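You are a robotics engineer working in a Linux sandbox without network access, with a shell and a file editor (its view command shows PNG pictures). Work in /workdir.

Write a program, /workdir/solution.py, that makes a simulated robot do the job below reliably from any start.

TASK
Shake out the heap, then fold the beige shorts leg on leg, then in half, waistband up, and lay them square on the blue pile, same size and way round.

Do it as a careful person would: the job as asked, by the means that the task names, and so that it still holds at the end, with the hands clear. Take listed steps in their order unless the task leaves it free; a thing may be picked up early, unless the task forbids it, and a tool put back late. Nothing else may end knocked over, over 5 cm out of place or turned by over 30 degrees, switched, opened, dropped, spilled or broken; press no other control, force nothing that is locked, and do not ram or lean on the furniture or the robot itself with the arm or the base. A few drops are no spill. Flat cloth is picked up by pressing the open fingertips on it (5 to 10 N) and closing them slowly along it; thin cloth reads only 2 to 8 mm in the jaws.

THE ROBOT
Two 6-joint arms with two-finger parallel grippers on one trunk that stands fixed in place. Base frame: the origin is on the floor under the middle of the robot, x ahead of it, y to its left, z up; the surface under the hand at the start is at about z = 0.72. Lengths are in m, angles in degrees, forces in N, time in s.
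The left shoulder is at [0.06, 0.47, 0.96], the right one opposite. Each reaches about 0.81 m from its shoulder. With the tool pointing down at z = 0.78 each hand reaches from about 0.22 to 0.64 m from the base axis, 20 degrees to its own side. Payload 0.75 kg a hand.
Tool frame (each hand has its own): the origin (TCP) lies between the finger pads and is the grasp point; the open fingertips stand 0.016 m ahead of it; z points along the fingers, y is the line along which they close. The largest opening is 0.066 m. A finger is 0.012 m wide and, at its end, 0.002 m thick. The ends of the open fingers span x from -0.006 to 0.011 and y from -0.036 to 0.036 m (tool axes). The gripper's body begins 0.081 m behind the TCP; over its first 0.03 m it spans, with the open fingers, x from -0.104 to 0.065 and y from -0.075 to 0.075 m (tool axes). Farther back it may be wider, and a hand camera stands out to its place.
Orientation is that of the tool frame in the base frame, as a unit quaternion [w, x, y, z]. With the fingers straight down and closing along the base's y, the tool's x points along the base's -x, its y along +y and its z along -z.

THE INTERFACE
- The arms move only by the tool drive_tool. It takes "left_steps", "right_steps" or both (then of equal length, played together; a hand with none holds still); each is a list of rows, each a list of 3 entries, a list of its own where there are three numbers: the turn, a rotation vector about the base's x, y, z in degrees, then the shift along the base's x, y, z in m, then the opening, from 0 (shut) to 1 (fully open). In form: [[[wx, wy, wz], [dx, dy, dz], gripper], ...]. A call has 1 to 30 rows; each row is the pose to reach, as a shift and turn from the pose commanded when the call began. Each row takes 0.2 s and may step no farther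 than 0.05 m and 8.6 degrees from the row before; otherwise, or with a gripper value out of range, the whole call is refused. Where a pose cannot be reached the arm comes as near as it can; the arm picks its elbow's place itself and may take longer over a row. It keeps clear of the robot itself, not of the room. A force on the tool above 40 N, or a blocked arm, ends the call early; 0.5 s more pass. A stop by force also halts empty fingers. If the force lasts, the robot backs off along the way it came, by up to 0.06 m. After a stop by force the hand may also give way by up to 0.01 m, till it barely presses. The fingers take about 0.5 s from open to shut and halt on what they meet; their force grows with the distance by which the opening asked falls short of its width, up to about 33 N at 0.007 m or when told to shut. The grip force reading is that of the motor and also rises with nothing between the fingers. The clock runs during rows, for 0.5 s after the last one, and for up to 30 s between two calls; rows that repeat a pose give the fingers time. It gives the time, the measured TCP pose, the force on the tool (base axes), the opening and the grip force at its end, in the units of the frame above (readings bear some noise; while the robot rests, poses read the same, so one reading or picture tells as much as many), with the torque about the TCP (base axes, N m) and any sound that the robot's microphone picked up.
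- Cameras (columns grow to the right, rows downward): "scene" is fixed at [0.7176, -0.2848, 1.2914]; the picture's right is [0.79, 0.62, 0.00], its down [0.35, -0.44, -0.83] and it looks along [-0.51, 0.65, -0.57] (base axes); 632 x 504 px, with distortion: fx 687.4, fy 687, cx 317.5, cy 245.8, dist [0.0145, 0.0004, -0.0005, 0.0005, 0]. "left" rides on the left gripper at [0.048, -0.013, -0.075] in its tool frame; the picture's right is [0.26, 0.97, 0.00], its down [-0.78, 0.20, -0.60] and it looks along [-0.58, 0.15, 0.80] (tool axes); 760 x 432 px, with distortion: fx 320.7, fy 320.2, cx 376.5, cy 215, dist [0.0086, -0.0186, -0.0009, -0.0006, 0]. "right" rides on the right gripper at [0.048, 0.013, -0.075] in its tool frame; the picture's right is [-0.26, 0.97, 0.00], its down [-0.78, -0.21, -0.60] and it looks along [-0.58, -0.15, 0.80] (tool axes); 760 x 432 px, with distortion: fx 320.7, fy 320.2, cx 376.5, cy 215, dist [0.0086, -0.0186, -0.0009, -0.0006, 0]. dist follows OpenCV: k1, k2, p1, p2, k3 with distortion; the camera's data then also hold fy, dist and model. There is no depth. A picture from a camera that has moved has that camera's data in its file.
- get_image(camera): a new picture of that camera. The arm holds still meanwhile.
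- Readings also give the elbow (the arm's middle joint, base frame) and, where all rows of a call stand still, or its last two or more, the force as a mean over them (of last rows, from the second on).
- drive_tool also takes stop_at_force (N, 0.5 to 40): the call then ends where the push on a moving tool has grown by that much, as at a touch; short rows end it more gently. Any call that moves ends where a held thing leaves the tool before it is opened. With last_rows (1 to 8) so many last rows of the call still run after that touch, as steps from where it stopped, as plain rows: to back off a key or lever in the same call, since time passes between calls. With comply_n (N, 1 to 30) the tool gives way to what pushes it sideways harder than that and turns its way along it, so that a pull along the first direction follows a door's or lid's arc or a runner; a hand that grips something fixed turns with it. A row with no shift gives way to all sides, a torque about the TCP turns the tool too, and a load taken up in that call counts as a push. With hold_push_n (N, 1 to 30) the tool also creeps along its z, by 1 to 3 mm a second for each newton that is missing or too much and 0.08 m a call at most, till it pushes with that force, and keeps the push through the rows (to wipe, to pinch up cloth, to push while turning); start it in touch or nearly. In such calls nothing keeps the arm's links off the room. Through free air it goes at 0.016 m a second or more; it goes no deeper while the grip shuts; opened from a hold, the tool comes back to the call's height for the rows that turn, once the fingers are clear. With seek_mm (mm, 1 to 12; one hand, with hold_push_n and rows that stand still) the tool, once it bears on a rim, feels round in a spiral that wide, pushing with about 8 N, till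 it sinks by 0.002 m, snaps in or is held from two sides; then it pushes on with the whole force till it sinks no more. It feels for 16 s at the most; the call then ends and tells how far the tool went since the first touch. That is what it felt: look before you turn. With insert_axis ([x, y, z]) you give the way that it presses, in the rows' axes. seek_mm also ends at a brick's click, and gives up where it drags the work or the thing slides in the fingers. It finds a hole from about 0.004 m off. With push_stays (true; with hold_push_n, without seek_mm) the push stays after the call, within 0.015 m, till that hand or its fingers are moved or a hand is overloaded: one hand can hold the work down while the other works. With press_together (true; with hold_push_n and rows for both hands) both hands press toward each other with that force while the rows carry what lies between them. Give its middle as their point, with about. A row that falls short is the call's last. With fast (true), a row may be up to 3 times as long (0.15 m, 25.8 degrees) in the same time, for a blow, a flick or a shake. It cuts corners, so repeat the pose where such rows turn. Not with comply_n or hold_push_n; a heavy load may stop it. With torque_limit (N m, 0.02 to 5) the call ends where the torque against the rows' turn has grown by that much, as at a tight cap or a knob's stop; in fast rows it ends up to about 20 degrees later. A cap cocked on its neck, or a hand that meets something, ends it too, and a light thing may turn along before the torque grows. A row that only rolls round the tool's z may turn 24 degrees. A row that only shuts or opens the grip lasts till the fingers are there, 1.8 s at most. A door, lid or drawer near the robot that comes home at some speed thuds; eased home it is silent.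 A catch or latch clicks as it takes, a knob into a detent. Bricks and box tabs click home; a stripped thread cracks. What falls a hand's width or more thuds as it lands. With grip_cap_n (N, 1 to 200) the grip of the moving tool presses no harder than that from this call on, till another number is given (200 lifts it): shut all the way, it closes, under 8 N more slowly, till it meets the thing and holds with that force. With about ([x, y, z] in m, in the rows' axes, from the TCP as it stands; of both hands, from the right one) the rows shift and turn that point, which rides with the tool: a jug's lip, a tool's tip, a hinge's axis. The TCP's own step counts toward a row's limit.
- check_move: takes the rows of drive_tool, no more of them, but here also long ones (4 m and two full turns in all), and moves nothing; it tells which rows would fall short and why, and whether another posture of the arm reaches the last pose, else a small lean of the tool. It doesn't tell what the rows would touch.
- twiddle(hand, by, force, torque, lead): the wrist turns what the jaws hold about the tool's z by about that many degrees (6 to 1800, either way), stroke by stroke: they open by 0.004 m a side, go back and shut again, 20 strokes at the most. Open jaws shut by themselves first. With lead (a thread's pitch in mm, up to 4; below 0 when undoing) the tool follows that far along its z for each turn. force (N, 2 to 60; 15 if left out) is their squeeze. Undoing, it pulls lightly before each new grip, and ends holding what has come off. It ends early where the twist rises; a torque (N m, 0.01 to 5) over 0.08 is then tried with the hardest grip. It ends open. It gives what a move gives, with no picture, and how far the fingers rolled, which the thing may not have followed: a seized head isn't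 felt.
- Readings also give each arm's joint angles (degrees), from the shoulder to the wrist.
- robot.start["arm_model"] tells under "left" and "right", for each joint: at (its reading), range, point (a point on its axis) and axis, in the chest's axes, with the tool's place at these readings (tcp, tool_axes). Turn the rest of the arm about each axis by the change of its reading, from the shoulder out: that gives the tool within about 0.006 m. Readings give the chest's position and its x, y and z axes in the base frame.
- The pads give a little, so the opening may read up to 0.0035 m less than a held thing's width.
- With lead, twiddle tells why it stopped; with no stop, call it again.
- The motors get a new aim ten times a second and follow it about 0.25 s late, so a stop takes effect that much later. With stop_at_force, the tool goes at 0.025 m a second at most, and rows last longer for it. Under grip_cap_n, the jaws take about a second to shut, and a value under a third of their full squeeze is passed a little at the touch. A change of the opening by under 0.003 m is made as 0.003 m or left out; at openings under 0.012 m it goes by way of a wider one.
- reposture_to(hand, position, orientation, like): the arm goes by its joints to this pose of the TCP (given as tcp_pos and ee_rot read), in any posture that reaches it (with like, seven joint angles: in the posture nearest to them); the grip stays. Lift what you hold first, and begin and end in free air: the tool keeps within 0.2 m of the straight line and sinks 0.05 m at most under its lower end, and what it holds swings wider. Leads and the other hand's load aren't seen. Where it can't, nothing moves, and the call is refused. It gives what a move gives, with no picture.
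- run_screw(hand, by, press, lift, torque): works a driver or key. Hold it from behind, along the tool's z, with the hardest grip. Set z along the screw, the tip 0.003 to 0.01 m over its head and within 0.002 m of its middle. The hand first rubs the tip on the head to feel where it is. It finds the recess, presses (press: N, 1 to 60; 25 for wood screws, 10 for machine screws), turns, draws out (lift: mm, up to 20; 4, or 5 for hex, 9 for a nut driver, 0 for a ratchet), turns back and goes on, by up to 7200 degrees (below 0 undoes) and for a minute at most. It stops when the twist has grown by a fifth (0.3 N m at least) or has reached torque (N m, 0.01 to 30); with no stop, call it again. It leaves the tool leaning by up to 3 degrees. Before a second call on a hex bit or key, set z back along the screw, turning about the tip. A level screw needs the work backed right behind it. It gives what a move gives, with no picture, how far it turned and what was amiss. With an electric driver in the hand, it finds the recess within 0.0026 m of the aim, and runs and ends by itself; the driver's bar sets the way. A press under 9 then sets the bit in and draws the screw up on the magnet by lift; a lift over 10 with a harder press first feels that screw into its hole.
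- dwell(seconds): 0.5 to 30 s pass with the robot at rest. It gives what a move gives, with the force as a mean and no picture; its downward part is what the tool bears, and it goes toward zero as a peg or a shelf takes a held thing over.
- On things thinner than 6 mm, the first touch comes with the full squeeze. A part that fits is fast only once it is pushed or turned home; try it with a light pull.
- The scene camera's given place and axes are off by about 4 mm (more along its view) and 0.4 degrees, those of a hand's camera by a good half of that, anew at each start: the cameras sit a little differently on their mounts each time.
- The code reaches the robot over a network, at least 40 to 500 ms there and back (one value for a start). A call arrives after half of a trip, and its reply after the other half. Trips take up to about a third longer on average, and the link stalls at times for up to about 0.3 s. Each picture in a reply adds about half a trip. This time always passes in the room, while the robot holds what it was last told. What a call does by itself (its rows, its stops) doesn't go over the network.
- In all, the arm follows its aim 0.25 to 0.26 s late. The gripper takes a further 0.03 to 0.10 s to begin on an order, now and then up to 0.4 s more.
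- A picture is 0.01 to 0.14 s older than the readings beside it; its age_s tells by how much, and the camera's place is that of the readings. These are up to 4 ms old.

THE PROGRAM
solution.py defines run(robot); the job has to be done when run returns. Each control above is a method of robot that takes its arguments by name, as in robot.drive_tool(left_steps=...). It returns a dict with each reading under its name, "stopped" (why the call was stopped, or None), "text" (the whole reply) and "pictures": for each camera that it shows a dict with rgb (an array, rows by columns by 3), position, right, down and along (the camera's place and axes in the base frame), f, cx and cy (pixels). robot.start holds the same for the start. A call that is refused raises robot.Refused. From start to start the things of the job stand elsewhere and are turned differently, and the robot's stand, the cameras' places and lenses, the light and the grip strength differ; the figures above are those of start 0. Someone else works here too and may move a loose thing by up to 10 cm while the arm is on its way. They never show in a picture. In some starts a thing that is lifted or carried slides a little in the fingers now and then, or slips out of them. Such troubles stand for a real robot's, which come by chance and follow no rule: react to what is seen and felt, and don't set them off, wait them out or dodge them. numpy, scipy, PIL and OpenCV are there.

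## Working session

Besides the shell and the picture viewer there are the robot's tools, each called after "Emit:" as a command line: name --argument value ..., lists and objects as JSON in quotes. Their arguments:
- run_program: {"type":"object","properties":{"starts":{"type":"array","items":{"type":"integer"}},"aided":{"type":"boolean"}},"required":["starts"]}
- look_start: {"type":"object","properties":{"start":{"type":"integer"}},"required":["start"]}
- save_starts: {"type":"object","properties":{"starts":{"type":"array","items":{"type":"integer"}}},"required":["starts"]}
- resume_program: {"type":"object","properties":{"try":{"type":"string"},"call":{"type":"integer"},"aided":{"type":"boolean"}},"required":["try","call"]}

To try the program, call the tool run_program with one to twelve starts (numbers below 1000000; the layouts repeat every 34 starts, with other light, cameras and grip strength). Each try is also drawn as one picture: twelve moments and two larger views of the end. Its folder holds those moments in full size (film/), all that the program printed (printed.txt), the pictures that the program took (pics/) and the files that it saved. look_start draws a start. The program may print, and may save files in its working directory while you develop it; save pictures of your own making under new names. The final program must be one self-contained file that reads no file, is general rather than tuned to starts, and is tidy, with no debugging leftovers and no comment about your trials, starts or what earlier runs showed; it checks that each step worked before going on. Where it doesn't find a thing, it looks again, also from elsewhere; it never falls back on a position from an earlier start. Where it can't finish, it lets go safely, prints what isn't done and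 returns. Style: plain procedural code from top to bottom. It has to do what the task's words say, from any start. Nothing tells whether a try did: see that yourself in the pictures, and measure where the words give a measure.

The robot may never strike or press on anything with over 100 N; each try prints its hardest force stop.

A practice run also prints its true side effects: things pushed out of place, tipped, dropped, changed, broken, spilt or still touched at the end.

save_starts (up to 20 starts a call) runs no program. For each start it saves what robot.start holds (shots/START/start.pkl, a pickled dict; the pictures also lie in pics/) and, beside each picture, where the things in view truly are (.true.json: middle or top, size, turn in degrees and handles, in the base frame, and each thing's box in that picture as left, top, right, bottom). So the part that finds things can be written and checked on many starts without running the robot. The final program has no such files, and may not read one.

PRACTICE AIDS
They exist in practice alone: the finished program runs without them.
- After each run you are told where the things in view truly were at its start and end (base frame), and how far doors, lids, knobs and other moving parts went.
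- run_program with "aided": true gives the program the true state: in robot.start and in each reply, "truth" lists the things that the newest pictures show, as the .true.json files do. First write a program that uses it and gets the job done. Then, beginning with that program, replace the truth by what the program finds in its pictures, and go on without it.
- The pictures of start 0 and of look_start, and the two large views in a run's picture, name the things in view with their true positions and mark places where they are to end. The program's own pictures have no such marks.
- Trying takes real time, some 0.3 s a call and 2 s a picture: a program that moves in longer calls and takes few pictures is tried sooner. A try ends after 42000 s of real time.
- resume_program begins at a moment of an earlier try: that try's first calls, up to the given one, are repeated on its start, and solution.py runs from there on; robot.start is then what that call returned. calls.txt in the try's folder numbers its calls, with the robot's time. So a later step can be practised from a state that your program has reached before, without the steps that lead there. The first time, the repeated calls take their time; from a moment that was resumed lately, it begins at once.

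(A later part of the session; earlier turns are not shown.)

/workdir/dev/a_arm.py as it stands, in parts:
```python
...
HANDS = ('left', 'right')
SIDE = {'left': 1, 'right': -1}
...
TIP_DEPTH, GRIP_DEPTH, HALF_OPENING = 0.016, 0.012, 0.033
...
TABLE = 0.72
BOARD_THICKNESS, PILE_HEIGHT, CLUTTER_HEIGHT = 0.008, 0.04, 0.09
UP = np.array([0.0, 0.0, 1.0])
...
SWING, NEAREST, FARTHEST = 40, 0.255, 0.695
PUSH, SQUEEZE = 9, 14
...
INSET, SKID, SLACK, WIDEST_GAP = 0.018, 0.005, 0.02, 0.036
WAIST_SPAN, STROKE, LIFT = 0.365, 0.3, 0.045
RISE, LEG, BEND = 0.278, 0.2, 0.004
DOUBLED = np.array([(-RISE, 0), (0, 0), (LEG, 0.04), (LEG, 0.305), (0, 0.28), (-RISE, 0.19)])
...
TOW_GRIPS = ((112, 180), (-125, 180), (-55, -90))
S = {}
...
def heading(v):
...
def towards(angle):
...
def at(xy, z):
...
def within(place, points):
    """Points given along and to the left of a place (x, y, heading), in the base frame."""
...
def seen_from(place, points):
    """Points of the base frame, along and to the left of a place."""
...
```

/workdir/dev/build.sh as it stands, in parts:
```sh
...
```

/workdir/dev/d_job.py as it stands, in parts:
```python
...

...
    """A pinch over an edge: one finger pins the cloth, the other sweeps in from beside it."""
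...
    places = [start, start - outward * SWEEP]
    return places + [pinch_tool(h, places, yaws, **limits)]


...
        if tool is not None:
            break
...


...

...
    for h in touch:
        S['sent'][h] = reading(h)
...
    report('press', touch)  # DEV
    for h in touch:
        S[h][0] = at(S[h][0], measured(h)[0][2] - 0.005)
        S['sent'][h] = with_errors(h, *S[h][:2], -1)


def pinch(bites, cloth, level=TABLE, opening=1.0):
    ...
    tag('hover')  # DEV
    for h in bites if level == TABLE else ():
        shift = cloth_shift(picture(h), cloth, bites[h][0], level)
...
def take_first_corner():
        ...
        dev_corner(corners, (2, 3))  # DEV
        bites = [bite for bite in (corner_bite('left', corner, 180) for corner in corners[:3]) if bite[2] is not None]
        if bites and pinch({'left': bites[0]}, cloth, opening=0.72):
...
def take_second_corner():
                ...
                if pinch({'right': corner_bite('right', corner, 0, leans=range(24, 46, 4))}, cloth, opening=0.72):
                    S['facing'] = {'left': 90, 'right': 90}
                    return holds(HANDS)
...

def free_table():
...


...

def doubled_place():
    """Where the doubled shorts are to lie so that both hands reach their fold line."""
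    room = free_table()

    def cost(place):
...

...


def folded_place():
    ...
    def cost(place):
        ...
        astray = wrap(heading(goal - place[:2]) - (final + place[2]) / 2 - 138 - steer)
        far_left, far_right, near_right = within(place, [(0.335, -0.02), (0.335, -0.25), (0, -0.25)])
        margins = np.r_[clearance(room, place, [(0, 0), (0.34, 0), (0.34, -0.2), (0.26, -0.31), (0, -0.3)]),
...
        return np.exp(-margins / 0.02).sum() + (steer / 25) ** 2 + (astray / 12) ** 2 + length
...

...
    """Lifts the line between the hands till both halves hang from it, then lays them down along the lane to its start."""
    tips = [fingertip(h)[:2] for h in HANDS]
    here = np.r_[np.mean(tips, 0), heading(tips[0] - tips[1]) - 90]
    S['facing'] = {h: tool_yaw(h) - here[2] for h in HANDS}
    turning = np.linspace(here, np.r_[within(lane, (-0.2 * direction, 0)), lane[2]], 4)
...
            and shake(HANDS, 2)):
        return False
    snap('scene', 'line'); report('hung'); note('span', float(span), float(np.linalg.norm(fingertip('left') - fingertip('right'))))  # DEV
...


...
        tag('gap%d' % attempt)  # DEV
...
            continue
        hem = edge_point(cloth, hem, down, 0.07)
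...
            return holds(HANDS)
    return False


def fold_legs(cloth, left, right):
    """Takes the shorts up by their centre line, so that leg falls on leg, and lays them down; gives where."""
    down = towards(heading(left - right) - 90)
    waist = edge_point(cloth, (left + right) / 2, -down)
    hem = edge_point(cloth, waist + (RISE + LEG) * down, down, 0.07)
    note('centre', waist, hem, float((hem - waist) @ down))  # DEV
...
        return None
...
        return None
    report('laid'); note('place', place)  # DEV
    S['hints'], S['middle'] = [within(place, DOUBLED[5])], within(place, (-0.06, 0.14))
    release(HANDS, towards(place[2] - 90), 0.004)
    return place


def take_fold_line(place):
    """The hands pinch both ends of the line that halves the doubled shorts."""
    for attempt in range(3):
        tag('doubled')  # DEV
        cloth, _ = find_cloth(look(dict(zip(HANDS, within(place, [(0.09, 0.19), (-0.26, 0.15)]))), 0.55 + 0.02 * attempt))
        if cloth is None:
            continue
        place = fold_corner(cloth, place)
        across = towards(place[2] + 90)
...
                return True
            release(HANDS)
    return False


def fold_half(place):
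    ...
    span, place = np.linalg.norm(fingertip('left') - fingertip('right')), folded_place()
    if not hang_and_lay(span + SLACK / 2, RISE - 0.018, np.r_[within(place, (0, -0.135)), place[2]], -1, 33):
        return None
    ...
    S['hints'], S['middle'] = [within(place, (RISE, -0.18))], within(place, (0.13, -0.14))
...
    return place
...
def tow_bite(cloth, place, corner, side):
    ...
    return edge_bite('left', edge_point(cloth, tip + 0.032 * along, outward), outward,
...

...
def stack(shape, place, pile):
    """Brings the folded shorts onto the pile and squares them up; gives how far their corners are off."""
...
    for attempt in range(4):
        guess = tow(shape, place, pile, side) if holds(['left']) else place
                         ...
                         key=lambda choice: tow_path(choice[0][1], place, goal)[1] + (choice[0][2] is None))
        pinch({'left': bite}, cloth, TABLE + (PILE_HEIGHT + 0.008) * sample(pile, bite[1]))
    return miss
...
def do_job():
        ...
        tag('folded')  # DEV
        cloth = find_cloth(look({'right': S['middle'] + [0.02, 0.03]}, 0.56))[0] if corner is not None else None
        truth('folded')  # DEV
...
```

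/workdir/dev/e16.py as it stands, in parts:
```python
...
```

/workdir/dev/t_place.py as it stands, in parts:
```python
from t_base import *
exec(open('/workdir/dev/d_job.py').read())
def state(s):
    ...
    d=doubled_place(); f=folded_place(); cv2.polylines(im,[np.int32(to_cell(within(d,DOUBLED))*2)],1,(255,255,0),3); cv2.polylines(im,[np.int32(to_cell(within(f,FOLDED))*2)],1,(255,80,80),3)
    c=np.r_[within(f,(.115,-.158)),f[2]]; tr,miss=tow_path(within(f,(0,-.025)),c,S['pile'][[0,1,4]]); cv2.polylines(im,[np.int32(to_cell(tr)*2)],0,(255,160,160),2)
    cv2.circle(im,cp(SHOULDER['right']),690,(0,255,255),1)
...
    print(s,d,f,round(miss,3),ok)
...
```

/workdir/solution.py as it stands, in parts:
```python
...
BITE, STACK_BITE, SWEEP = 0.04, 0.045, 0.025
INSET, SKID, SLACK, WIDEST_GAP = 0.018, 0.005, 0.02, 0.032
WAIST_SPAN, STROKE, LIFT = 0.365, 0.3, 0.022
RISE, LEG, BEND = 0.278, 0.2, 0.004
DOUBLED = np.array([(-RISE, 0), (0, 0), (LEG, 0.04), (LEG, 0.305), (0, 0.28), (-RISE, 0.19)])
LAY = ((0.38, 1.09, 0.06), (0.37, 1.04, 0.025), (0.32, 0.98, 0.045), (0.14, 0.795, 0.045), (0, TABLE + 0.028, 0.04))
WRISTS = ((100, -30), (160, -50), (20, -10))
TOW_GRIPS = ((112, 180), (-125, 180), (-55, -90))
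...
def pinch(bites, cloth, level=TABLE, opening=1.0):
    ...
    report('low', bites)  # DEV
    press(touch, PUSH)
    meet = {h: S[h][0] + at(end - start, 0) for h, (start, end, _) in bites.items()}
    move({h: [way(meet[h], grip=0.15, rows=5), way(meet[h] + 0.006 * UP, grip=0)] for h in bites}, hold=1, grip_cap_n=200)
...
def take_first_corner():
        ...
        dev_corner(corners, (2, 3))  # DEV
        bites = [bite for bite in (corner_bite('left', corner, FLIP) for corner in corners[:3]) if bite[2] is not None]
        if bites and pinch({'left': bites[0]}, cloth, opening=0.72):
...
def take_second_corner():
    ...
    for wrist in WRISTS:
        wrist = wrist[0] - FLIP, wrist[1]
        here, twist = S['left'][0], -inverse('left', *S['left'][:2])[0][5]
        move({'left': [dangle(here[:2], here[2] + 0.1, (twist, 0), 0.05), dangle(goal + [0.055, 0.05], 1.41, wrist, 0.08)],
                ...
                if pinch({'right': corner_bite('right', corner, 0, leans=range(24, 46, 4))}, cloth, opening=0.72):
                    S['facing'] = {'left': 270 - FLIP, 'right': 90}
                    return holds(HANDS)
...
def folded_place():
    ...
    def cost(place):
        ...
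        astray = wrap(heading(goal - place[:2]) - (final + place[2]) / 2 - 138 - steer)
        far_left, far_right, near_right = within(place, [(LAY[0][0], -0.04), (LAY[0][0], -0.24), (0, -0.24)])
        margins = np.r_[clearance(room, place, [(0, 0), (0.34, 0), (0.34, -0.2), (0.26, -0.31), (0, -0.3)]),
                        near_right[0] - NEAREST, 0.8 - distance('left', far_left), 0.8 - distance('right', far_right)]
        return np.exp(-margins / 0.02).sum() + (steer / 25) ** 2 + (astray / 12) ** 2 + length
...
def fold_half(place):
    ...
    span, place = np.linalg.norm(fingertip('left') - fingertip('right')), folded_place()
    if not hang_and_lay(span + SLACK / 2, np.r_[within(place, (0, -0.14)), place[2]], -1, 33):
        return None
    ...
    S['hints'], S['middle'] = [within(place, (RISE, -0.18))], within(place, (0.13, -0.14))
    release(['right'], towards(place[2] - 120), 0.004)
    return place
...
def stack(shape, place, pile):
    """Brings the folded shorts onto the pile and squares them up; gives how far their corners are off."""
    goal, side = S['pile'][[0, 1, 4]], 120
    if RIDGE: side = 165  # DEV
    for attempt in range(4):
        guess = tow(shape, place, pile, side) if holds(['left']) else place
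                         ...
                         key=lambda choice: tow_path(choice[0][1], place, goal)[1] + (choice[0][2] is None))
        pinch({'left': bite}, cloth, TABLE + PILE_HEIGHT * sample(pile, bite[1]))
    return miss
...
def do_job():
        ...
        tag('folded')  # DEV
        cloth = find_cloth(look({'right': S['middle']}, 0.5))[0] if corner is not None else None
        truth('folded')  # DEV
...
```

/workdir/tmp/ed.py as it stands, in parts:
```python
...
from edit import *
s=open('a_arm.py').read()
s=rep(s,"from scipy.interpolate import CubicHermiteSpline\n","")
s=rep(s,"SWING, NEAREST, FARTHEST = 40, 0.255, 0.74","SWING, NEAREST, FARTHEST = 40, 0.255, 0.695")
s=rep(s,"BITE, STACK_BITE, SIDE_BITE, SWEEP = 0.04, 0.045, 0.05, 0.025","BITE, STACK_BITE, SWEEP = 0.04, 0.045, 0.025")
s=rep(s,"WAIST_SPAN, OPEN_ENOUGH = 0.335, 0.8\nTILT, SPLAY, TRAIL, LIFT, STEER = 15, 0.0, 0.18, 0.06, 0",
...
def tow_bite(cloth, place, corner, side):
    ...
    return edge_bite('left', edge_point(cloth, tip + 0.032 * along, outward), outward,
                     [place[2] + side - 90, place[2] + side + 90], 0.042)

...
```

View /workdir/tmp/a.png

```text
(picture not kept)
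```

```bash
cd /workdir/dev; python3 - <<'E'
from edit import *
s=open('d_job.py').read()
s=swap(s,'wipe','')
s=swap(s,'edge_bite','''def edge_bite(h, point, outward, yaws, **limits):
    """A pinch over an edge: one finger pins the cloth, the other sweeps in from beside it."""
    start = point + outward * (HALF_OPENING - BITE)
    places = [start, start - outward * SWEEP]
    return places + [pinch_tool(h, places, yaws, **limits)]


def ridge_bite(h, edge, outward, yaw, opening, least=0):
    """A pinch of all layers next to an edge: both fingers stand on the cloth, with the pads as near yaw as the arm allows."""
    for off in range(least, 91, 10):
        place = edge - outward * (MARGIN + opening * HALF_OPENING * towards(off)[1])
        tool = pinch_tool(h, [place], [yaw - SIDE[h] * off], 0)
        if tool is not None:
            break
    note('ridge', h, place, off, None if tool is None else round(np.degrees(np.arccos(-tool.apply(UP)[2]))))  # DEV
    return [place, place - 0.002 * outward, tool]
''')
s=swap(s,'press','''def press(touch):
    """Sinks the fingertips of each hand onto its touch point till they push on the cloth."""
    for h in touch:
        S['sent'][h] = reading(h)
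    push = {'hold': 5, 'tries': 1, 'hold_push_n': PUSH, 'insert_axis': [0, 0, -1]}
    if not move({h: [way(touch[h] + 0.004 * UP, rows=3)] for h in touch}, **push):
        move({h: [way(rows=3)] for h in touch}, **push)
    report('press', touch)  # DEV
    for h in touch:
        S[h][0] = at(S[h][0], measured(h)[0][2] - 0.005)
        S['sent'][h] = with_errors(h, *S[h][:2], -1)
''')
s=rep(s,"    press(touch, PUSH)\n","    press(touch)\n")
s=swap(s,'hang_and_lay','''def hang_and_lay(span, drop, lane, direction, lean):
    """Lifts the line between the hands till both halves hang from it, then lays them down along the lane to its start."""
    tips = [fingertip(h)[:2] for h in HANDS]
    here = np.r_[np.mean(tips, 0), heading(tips[0] - tips[1]) - 90]
    S['facing'] = {h: tool_yaw(h) - here[2] for h in HANDS}
    turning = np.linspace(here, np.r_[within(lane, (-0.2 * direction, 0)), lane[2]], 4)
    if not (carry_between(span, [(at(here, 0.97), here[2], 0.05, 0)] + [(at(p, 1.17), p[2], 0.07, 0) for p in turning])
            and shake(HANDS, 2)):
        return False
    snap('scene', 'line'); report('hung'); note('span', float(span), float(np.linalg.norm(fingertip('left') - fingertip('right'))))  # DEV
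    track = ((drop + 0.075, drop + 0.065, 0.06), (drop + 0.065, drop + 0.015, 0.025), (drop + 0.015, drop - 0.045, 0.045),
             (0.14, 0.075, 0.045), (0, 0.028, 0.04))
    return carry_between(span, [(at(within(lane, (-direction * s, 0)), TABLE + z), lane[2], step, lean) for s, z, step in track])
''')
s=swap(s,'take_inseams','''def take_inseams(waist, hem, down):
    """The right hand draws the waistband up till the left one can pinch both legs by their hems."""
    for attempt, (x, height) in enumerate(PULLS):
        tag('gap%d' % attempt)  # DEV
        move({'right': [carry('right', at(waist + (x - waist[0]) * down, TABLE + height), tool_yaw('right'), 0.03, 30)]})
        hem = hem - 0.04 * down
        views = look({'left': waist + 0.34 * down}, 0.41, (30,))
        cloth, _ = find_cloth(views)
        if cloth is None or not holds(['right']):
            continue
        hem = edge_point(cloth, hem, down, 0.07)
        left, right = inseams(views[0], hem - HEM * down, down)
        hem = (edge_point(cloth, left + 0.03 * towards(heading(down) + 90), down)
               + edge_point(cloth, right - 0.03 * towards(heading(down) + 90), down)) / 2
        middle = hem - HEM * down
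        note('inseams', hem, float(height), left, right, float(np.linalg.norm(left - right)))  # DEV
        bite = [middle, middle - 0.002 * down, pinch_tool('left', [middle], [heading(down)], 20)]
        if np.linalg.norm(left - right) < WIDEST_GAP and pinch({'left': bite}, cloth):
            return holds(HANDS)
    return False
''')
s=swap(s,'fold_legs','''def fold_legs(cloth, left, right):
    """Takes the shorts up by their centre line, so that leg falls on leg, and lays them down; gives where."""
    down = towards(heading(left - right) - 90)
    waist = edge_point(cloth, (left + right) / 2, -down)
    hem = edge_point(cloth, waist + (RISE + LEG) * down, down, 0.07)
    note('centre', waist, hem, float((hem - waist) @ down))  # DEV
    bite = ridge_bite('right', waist, -down, heading(down), OPEN_N, LEAST_N)
    if not (pinch({'right': bite}, cloth, opening=OPEN_N) and take_inseams(waist, hem, down)):
        return None
    span, place = (hem - bite[1]) @ down - HEM, doubled_place()
    lane = np.r_[within(place, (LEG - HEM - span / 2 - 0.015, 0.022)), place[2] - 93]
    if not hang_and_lay(span + SLACK, DOUBLED[:, 1].max(), lane, 1, 0):
        return None
    report('laid'); note('place', place)  # DEV
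    S['hints'], S['middle'] = [within(place, DOUBLED[5])], within(place, (-0.06, 0.14))
    release(HANDS, towards(place[2] - 90), 0.004)
    return place
''')
s=swap(s,'take_fold_line','''def take_fold_line(place):
    """The hands pinch both ends of the line that halves the doubled shorts."""
    for attempt in range(3):
        tag('doubled')  # DEV
        cloth, _ = find_cloth(look(dict(zip(HANDS, within(place, [(0.09, 0.19), (-0.26, 0.15)]))), 0.55 + 0.02 * attempt))
        if cloth is None:
            continue
        place = fold_corner(cloth, place)
        across = towards(place[2] + 90)
        ends = edge_point(cloth, place[:2], -across), edge_point(cloth, within(place, DOUBLED[4]), across)
        opening = OPEN_B if attempt == 0 else 1.0
        bites = {h: ridge_bite(h, end + SIDE[h] * across * 0.008 * attempt, -SIDE[h] * across, place[2] - 90, opening,
                               LEAST_B * (h == 'right' and attempt == 0))
                 for h, end in zip(HANDS, ends)}
        note('doubled', place, seen_from(place, ends), 'true', seen_from(place, np.array(dev_corners())[:, :2]))  # DEV
        if pinch(bites, cloth, opening=opening):
            if attempt >= 1 or min(S['reply'][h + '_width'] for h in HANDS) > BOTH_LEGS:
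                return True
            release(HANDS)
    return False
''')
s=rep(s,"hang_and_lay(span + SLACK / 2, np.r_[within(place, (0, -0.14)), place[2]], -1, 33)","hang_and_lay(span + SLACK / 2, RISE - 0.018, np.r_[within(place, (0, -0.135)), place[2]], -1, 33)")
s=rep(s,"release(['right'], towards(place[2] - 120), 0.004)","release(['right'], towards(place[2] - 150), 0.004)")
s=rep(s,"[place[2] + side - 90, place[2] + side + 90], 0.042)","[place[2] + side - 90, place[2] + side + 90])")
s=rep(s,"goal, side = S['pile'][[0, 1, 4]], 120\n    if RIDGE: side = 165  # DEV\n","goal, side = S['pile'][[0, 1, 4]], 165\n")
s=rep(s,"look({'right': S['middle']}, 0.5))[0]","look({'right': S['middle'] + [0.02, 0.03]}, 0.56))[0]")
s=rep(s,"TABLE + PILE_HEIGHT * sample(pile, bite[1]))","TABLE + (PILE_HEIGHT + 0.008) * sample(pile, bite[1]))")
s=rep(s,"corner_bite('left', corner, FLIP)","corner_bite('left', corner, 180)")
s=rep(s,"        wrist = wrist[0] - FLIP, wrist[1]\n","")
s=rep(s,"{'left': 270 - FLIP, 'right': 90}","{'left': 90, 'right': 90}")
s=swap(s,'free_table','''def free_table():
    """How far each cell lies from the table's edge, the pile and the clutter."""
    return depth_in(box_mask(S['fit']['table']) & ~S['clutter'] & ~box_mask(S['fit']['board'], -0.01))
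''')
s=swap(s,'doubled_place','''def doubled_place():
    """Where the doubled shorts are to lie so that both hands reach their fold line."""
    room = free_table()

    def cost(place):
        inner, outer, waist = within(place, [(0, MARGIN), (0, 0.24), (BITE - RISE, MARGIN)])
        margins = np.r_[clearance(room, place, DOUBLED[1:5]), clearance(room, place, DOUBLED[[4, 5, 0, 1]]) - 0.015,
                        outer[0] - NEAREST - 0.025, 0.69 - distance('right', outer), 0.74 - distance('right', waist),
                        0.68 - distance('left', inner)]
        return np.exp(-margins / 0.02).sum() + abs(place[2] - 100) / 80

    return min((np.array([x, y, turn]) for x in np.arange(0.5, 0.64, 0.01) for y in np.arange(-0.06, 0.36, 0.015)
                for turn in range(80, 131, 5)), key=cost)
''')
s=rep(s,"within(place, [(LAY[0][0], -0.04), (LAY[0][0], -0.24), (0, -0.24)])","within(place, [(0.335, -0.02), (0.335, -0.25), (0, -0.25)])")
s=rep(s,"near_right[0] - NEAREST, 0.8 - distance('left', far_left), 0.8 - distance('right', far_right)]","near_right[0] - NEAREST, 0.77 - distance('left', far_left), 0.77 - distance('right', far_right)]")
open('d_job.py','w').write(s)
a=open('a_arm.py').read()
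a=rep(a,"BITE, STACK_BITE, SWEEP = 0.04, 0.045, 0.025","BITE, SWEEP, MARGIN, HEM, BOTH_LEGS = 0.04, 0.025, 0.019, 0.035, 0.005")
a=rep(a,"0.365, 0.3, 0.022","0.365, 0.3, 0.045")
a=rep(a,"LAY = ((0.38, 1.09, 0.06), (0.37, 1.04, 0.025), (0.32, 0.98, 0.045), (0.14, 0.795, 0.045), (0, TABLE + 0.028, 0.04))","PULLS = ((0.27, 0.12), (0.26, 0.18), (0.25, 0.22), (0.24, 0.26))")
a=rep(a,"WRISTS = ((100, -30), (160, -50), (20, -10))","WRISTS = ((-80, -30), (-20, -50), (-160, -10))")
a=rep(a,"0.02, 0.032","0.02, 0.036")
open('a_arm.py','w').write(a)
t=open('t_place.py').read()
t=rep(t,"ok=[edge_bite('left',d[:2],-ac,[d[2]-180],leeway=10)[2] is not None,edge_bite('right',within(d,DOUBLED[4]),ac,[d[2]],STACK_BITE,leans=range(24,46,4))[2] is not None]","ok=[]; note=lambda *a: ok.append(a[3:]); ridge_bite('left',d[:2],-ac,d[2]-90,1); ridge_bite('right',within(d,DOUBLED[4]),ac,d[2]-90,1)")
t=rep(t,"within(f,(.139,-.158)),f[2]]; tr,miss=tow_path(within(f,(0,-.035))","within(f,(.115,-.158)),f[2]]; tr,miss=tow_path(within(f,(0,-.025))")
open('t_place.py','w').write(t)
E
python3 t_place.py
```

```text
0 [  0.56   0.18 100.  ] [  0.51   0.38 -35.  ] 0.0 [(0, 0), (20, 32)]
1 [  0.54   0.18 100.  ] [  0.49   0.35 -35.  ] 0.0 [(0, 0), (20, 28)]<string>:124: RuntimeWarning: invalid value encountered in arccos
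Traceback (most recent call last):
  File "/workdir/dev/t_place.py", line 21, in <module>
    ac=towards(d[2]+90); ok=[]; note=lambda *a: ok.append(a[3:]); ridge_bite('left',d[:2],-ac,d[2]-90,1); ridge_bite('right',within(d,DOUBLED[4]),ac,d[2]-90,1)
                                                                  ~~~~~~~~~~^^^^^^^^^^^^^^^^^^^^^^^^^^^^
  File "<string>", line 124, in ridge_bite
ValueError: cannot convert float NaN to integer
```

View /workdir/tmp/a.png

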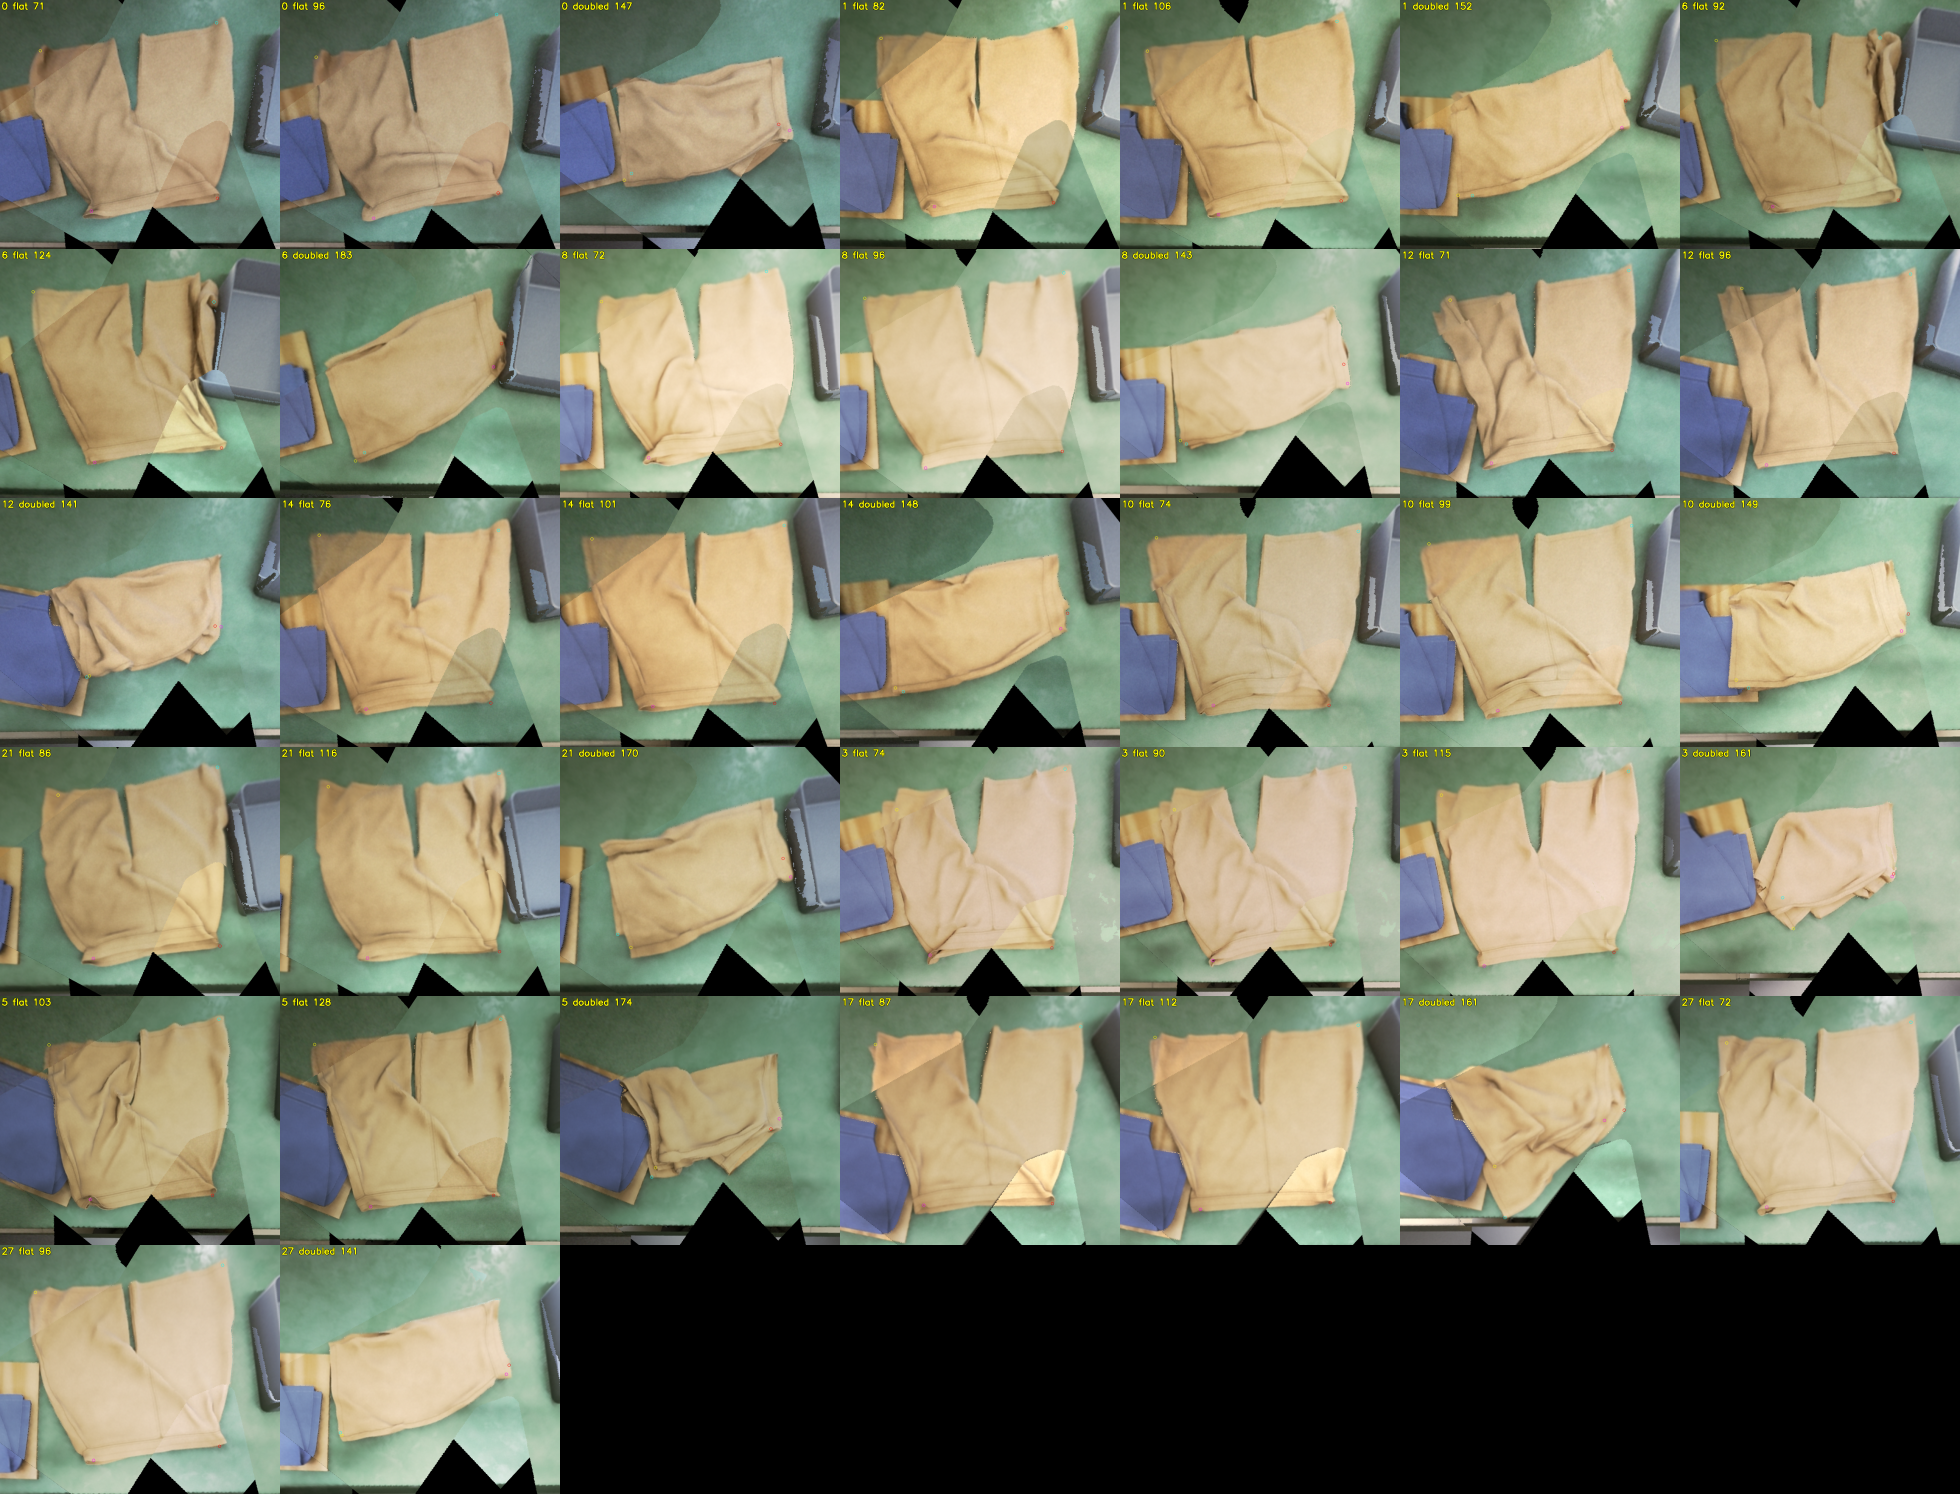

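```bash
cd /workdir/dev; sed -i 's/np.arccos(-tool.apply(UP)\[2\])/np.arccos(-0.999999 * tool.apply(UP)[2])/' d_job.py; python3 t_place.py
```

```text
0 [  0.56   0.18 100.  ] [  0.51   0.38 -35.  ] 0.0 [(0, 0), (20, 32)]
1 [  0.54   0.18 100.  ] [  0.49   0.35 -35.  ] 0.0 [(0, 0), (20, 28)]
6 [  0.5    0.28 110.  ] [  0.51   0.44 -40.  ] 0.0 [(0, 0), (50, 44)]
8 [  0.57   0.15 100.  ] [  0.51   0.37 -40.  ] 0.0 [(0, 4), (0, 32)]
12 [ 0.53  0.01 80.  ] [  0.42   0.24 -15.  ] 0.0 [(0, 24), (0, 0)]
14 [  0.56   0.16 100.  ] [  0.51   0.35 -40.  ] 0.0 [(0, 0), (10, 32)]
10 [ 0.55  0.14 95.  ] [  0.45   0.29 -20.  ] 0.0 [(0, 0), (10, 28)]
21 [  0.52   0.24 105.  ] [  0.51   0.43 -40.  ] 0.0 [(0, 0), (40, 36)]
3 [  0.56   0.04 100.  ] [  0.45   0.25 -15.  ] 0.01 [(10, 28), (0, 0)]
5 [  0.56   0.08 130.  ] [  0.4    0.19 -10.  ] 0.0 [(30, 28), (0, 0)]
17 [  0.55   0.04 115.  ] [  0.4   0.2 -10. ] 0.0 [(20, 28), (0, 0)]
27 [  0.57   0.14 100.  ] [  0.48   0.35 -30.  ] 0.0 [(0, 8), (0, 20)]
```

View /workdir/tmp/a.png

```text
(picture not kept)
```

```bash
cd /workdir/dev; python3 - <<'E'
s=open('e16.py').read().split('\n')
s[1]="def variant(v): return dict(OPEN_B=(1.0,0.8,1.0,0.72,1.0,0.72,0.8,0.8,1.0,0.8,1.0,0.72)[v],LEAST_B=(0,0,0,90,0,90,0,0,0,0,0,50)[v],OPEN_N=(0.8,0.72,1.0)[v%3],LEAST_N=(0,90,0)[v%3])"
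open('e17.py','w').write('\n'.join(s))
E
cd ..; dev/build.sh e17; cat dev/mock.py; python3 dev/mock.py 0 1 21 5 2>&1 | tail -30 | cut -c1-220
```

```text
import sys,pickle,json,numpy as np,os,time
from scipy.spatial.transform import Rotation as Rot
sys.path.insert(0,'/workdir/dev')
import lib0
from u import runlog,load
class R:
    class Refused(Exception): pass
    def __init__(s,n):
        s.start=pickle.load(open(f'/workdir/shots/{n}/start.pkl','rb')); s.r=dict(s.start); s.n=n; s.L=[e for e in runlog(9,n) if e['tag']=='survey']
        s.c={h:(np.array(s.r[h+'_tcp_pos']),Rot.from_quat(np.roll(s.r[h+'_ee_rot'],-1))) for h in('left','right')}; s.t=time.time()
    def drive_tool(s,fast=False,**k):
        r=dict(s.r); n=0
        if time.time()-s.t>1.2: print('   compute',round(time.time()-s.t,1),g['D']['tag'])
        assert not (fast and 'hold_push_n' in k)
        for h in('left','right'):
            rows=k.get(h+'_steps')
            if rows is None: continue
            assert 1<=len(rows)<=30 and n in(0,len(rows)); n=len(rows)
            p0,R0=s.c[h];pp,RR=p0,R0;bad=0
            for w,d,gr in rows:
                p=p0+d;Q=Rot.from_rotvec(np.radians(w))*R0
                assert np.linalg.norm(p-pp)<=(0.15 if fast else 0.05) and np.degrees((Q*RR.inv()).magnitude())<=(25.8 if fast else 8.6)
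                if not lib0.ok(h,p,Q) and not bad: print(s.n,'t',round(r['time_s'],1),g['D']['tag'],'unreach',h,p.round(3),lib0.ik(h,p,Q));bad=1
                pp,RR=p,Q
            if 'hold_push_n' in k: p=p-[0,0,0.003]
            s.c[h]=(p-[0,0,0.005*('hold_push_n' in k)],Q)
            r[h+'_tcp_pos']=p.tolist();r[h+'_ee_rot']=lib0.r2q(Q);r[h+'_width']=max(gr*0.066,0.004)
        if s.L: r.update({k:v for k,v in s.L[0]['reply'].items() if 'joint' in k})
        r['time_s']+=0.2*n+0.7;s.r=r;s.t=time.time();return dict(r)
    def get_image(s,camera):
        if s.L: s.last=s.L.pop(0)
        s.r['time_s']+=0.3
        return {'pictures':{camera:load(s.last['file'])},'truth':[]}
def fake(g):
    real=g['find_cloth']; rp=g['find_pile']; S=g['S']; A=np.array
    def find_cloth(views):
        t=g['D']['tag']
        if t=='survey': g['KEEP']=real(views[-2:]); return real(views)
        if t=='heap':
            w=A(r.last['truth']['beige shorts']['own_corners'][3][:2]); sg=1 if w[0]>S['middle'][0] else -1; w=w+sg*0.016*g['towards'](18)
            P=[w,w+sg*.15*g['towards'](153),w+sg*.21*g['towards'](198),w+sg*.15*g['towards'](243)]; S['hints']=[w]
        if t[:3]=='fan': h=S['hints'][0]; P=[h+[0,-.1],h+[-.285,-.02],h+[-.24,.2],h+[-.1,.15]]
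        D=g['DOUBLED']; F=np.r_[D[1:],(D*[1,-1])[:0:-1]]
        if t=='flat': a,b=S['hints']; g['FP']=np.r_[(a+b)/2,g['heading'](a-b)-90]; P=g['within'](g['FP'],F+[.278,0])
        if t=='gap0': P=g['within'](g['FP'],F+[.19,0])
        if t in('gap1','gap2'): F[1,1]=-.035; P=g['within'](g['FP'],F+[.19,0])
        if t=='doubled': P=g['within'](g['doubled_place'](),D)
        if t=='folded': P=g['within'](g['folded_place'](),[[0,0],[.275,0],[.275,-.18],[.21,-.2],[.21,-.31],[0,-.27]])
        m=g['polygon_mask'](A(P)); return m,~m
    g['find_cloth']=find_cloth; g['cloth_shift']=lambda *a:np.zeros(2); g['find_pile']=lambda v:rp(v) if g['D']['tag']=='survey' else g['box_mask'](S['pile'])
    g['settle']=lambda v:v; g['find_shape']=lambda v,sh,gs,p:gs+A([.012,-.012,-3])*(g['D']['tag']=='end'); g['MOCK']=1
os.chdir('/workdir/tmp')
for n in map(int,sys.argv[1:]):
    if os.path.exists('log.txt'): os.remove('log.txt')
    g={};exec(compile(open('/workdir/solution.py').read(),'/workdir/solution.py','exec'),g); r=R(n); fake(g); g['run'](r); print(n,'time',round(r.r['time_s']),g['D']['tag']); os.system('grep -E "no tool|[0-9]] (place|inseams|stacked|fling)" log.txt | uniq -f1 | cut -c1-150')
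[2|61.3] fling [0.31, 0.117, 5.0] 0.28
[3|111.9] inseams [0.666, 0.093] 0.12 [0.64, 0.091] [0.64, 0.089] 0.002
[3|133.2] place [0.56, 0.18, 100.0]
[5|184.4] place [0.505, 0.385, -35.0]
[6|212.8] stacked [0.011, -0.012, -3.367] 0.022
[6|236.9] stacked [0.013, -0.018, -5.002] 0.033
   compute 2.2 heap
Not done: the folded shorts lie 3 cm off the pile.
0 time 238 end
   compute 2.2 heap
Traceback (most recent call last):
  File "/workdir/dev/mock.py", line 55, in <module>
    g={};exec(compile(open('/workdir/solution.py').read(),'/workdir/solution.py','exec'),g); r=R(n); fake(g); g['run'](r); print(n,'time',round(r.r['time_s']),g['D']['tag']); os.system('grep -E "no tool|[0-9]] (place|ins
                                                                                                              ~~~~~~~~^^^
  File "/workdir/solution.py", line 1290, in run
    undone = do_job()
  File "/workdir/solution.py", line 1261, in do_job
    doubled = fold_legs(*flat) if flat else None
              ~~~~~~~~~^^^^^^^
  File "/workdir/solution.py", line 1123, in fold_legs
    if not (pinch({'right': bite}, cloth, opening=OPEN_N) and take_inseams(waist, hem, down)):
                                                              ~~~~~~~~~~~~^^^^^^^^^^^^^^^^^^
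  File "/workdir/solution.py", line 1101, in take_inseams
    cloth, _ = find_cloth(views)
               ~~~~~~~~~~^^^^^^^
  File "/workdir/dev/mock.py", line 49, in find_cloth
    m=g['polygon_mask'](A(P)); return m,~m
                          ^
UnboundLocalError: cannot access local variable 'P' where it is not associated with a value
```

```bash
cd /workdir; python3 - <<'E'
s=open('dev/mock.py').read()
s=s.replace("""        if t=='gap0': P=g['within'](g['FP'],F+[.19,0])
        if t in('gap1','gap2'): F[1,1]=-.035; P=g['within'](g['FP'],F+[.19,0])
""","""        if t[:3]=='gap': F[[1,-1],1]=0; P=g['within'](g['FP'],F+[.235-.035*int(t[3]),0])
""").replace("g['MOCK']=1","g['MOCK']=1; g['inseams']=lambda v,p,d:(p,p)").replace("(place|inseams|stacked|fling)","(place|inseams|ridge)")
open('dev/mock.py','w').write(s)
E
python3 dev/mock.py 0 1 21 5 2>&1 | grep -v compute | cut -c1-200; ls runs | grep ^009
```

```text
[3|97.3] ridge right [0.303, 0.119] 10 32
[3|111.9] inseams [0.713, 0.154] 0.12 [0.679, 0.151] [0.679, 0.151] 0.0
[3|133.0] place [0.56, 0.18, 100.0]
[4|144.6] ridge left [0.54, 0.181] 0 0
[4|144.6] ridge right [0.309, 0.14] 20 32
[4|162.7] ridge left [0.532, 0.181] 0 0
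[4|162.7] ridge right [0.317, 0.143] 20 36
[5|184.2] place [0.505, 0.385, -35.0]
[2|96.1] ridge right [0.323, 0.133] 90 28
[3|110.3] inseams [0.715, 0.164] 0.12 [0.68, 0.162] [0.68, 0.162] 0.0
[3|131.4] place [0.54, 0.18, 100.0]
[4|143.0] ridge left [0.52, 0.181] 0 0
[4|143.0] ridge right [0.291, 0.141] 30 28
[4|161.1] ridge left [0.513, 0.179] 0 0
[4|161.1] ridge right [0.299, 0.141] 20 32
[5|182.8] place [0.49, 0.355, -35.0]
[2|97.9] ridge right [0.321, 0.134] 90 28
[3|112.1] inseams [0.713, 0.168] 0.12 [0.678, 0.165] [0.678, 0.165] 0.0
[3|133.4] place [0.53, 0.24, 105.0]
[4|145.0] ridge left [0.51, 0.24] 0 0
[4|145.0] ridge right [0.291, 0.181] 40 36
[4|163.1] ridge left [0.503, 0.237] 0 0
[4|163.1] ridge right [0.303, 0.183] 40 40
[5|184.8] place [0.505, 0.43, -40.0]
[3|97.5] ridge right [0.298, 0.049] 0 0
[3|112.1] inseams [0.713, 0.084] 0.12 [0.679, 0.081] [0.679, 0.081] 0.0
[3|112.1] no tool {'left': array([0.679, 0.081])}
[3|115.0] inseams [0.677, 0.081] 0.18 [0.643, 0.078] [0.643, 0.078] 0.0
[3|136.5] place [0.56, 0.075, 130.0]
[4|146.9] ridge left [0.536, 0.054] 30 28
[4|146.9] ridge right [0.36, -0.093] 0 0
[4|164.6] ridge left [0.527, 0.047] 30 28
[4|164.6] ridge right [0.367, -0.088] 0 0
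[5|185.3] place [0.4, 0.19, -10.0]
Not done: the folded shorts lie 3 cm off the pile.
0 time 237 end
1 time 237 end
21 time 238 end
Not done: the folded shorts lie 3 cm off the pile.
5 time 239 end
009_start0
009_start1
009_start10
009_start12
009_start14
009_start17
009_start21
009_start27
009_start3
009_start5
009_start6
009_start8
```

```bash
cd /workdir/dev; python3 - <<'E'
from edit import *
s=open('d_job.py').read()
s=swap(s,'take_fold_line','''def take_fold_line(place):
    """The hands pinch both ends of the line that halves the doubled shorts."""
    for attempt in range(3):
        tag('doubled')  # DEV
        cloth, _ = find_cloth(look(dict(zip(HANDS, within(place, [(0.09, 0.19), (-0.26, 0.15)]))), 0.55 + 0.02 * attempt))
        if cloth is None:
            continue
        place = fold_corner(cloth, place)
        across = towards(place[2] + 90)
        ends = {'left': edge_point(cloth, place[:2], -across), 'right': edge_point(cloth, within(place, DOUBLED[4]), across)}
        bites = {h: ridge_bite(h, ends[h], -SIDE[h] * across, place[2] - 90, OPEN_B, LEAST_B * (h == 'right')) for h in HANDS}
        note('doubled', place, seen_from(place, list(ends.values())), 'true', seen_from(place, np.array(dev_corners())[:, :2]))  # DEV
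        if pinch(bites, cloth, opening=OPEN_B):
            thin = {h: ridge_bite(h, ends[h] + 0.01 * SIDE[h] * across, -SIDE[h] * across, place[2] - 90, 1)
                    for h in HANDS if S['reply'][h + '_width'] < BOTH_LEGS}
            if not thin:
                return True
            release(thin)
            return pinch(thin, None)
    return False
''')
s=rep(s,"for h in bites if level == TABLE else ():","for h in bites if level == TABLE and cloth is not None else ():")
open('d_job.py','w').write(s)
E
cd ..; dev/build.sh e17; python3 dev/mock.py 0 2>&1 | grep -v compute | cut -c1-200 | tail -4
```

```text
[4|156.7] ridge right [0.319, 0.142] 20 36
[4|177.5] place [0.505, 0.385, -35.0]
Not done: the folded shorts lie 3 cm off the pile.
0 time 231 end
```

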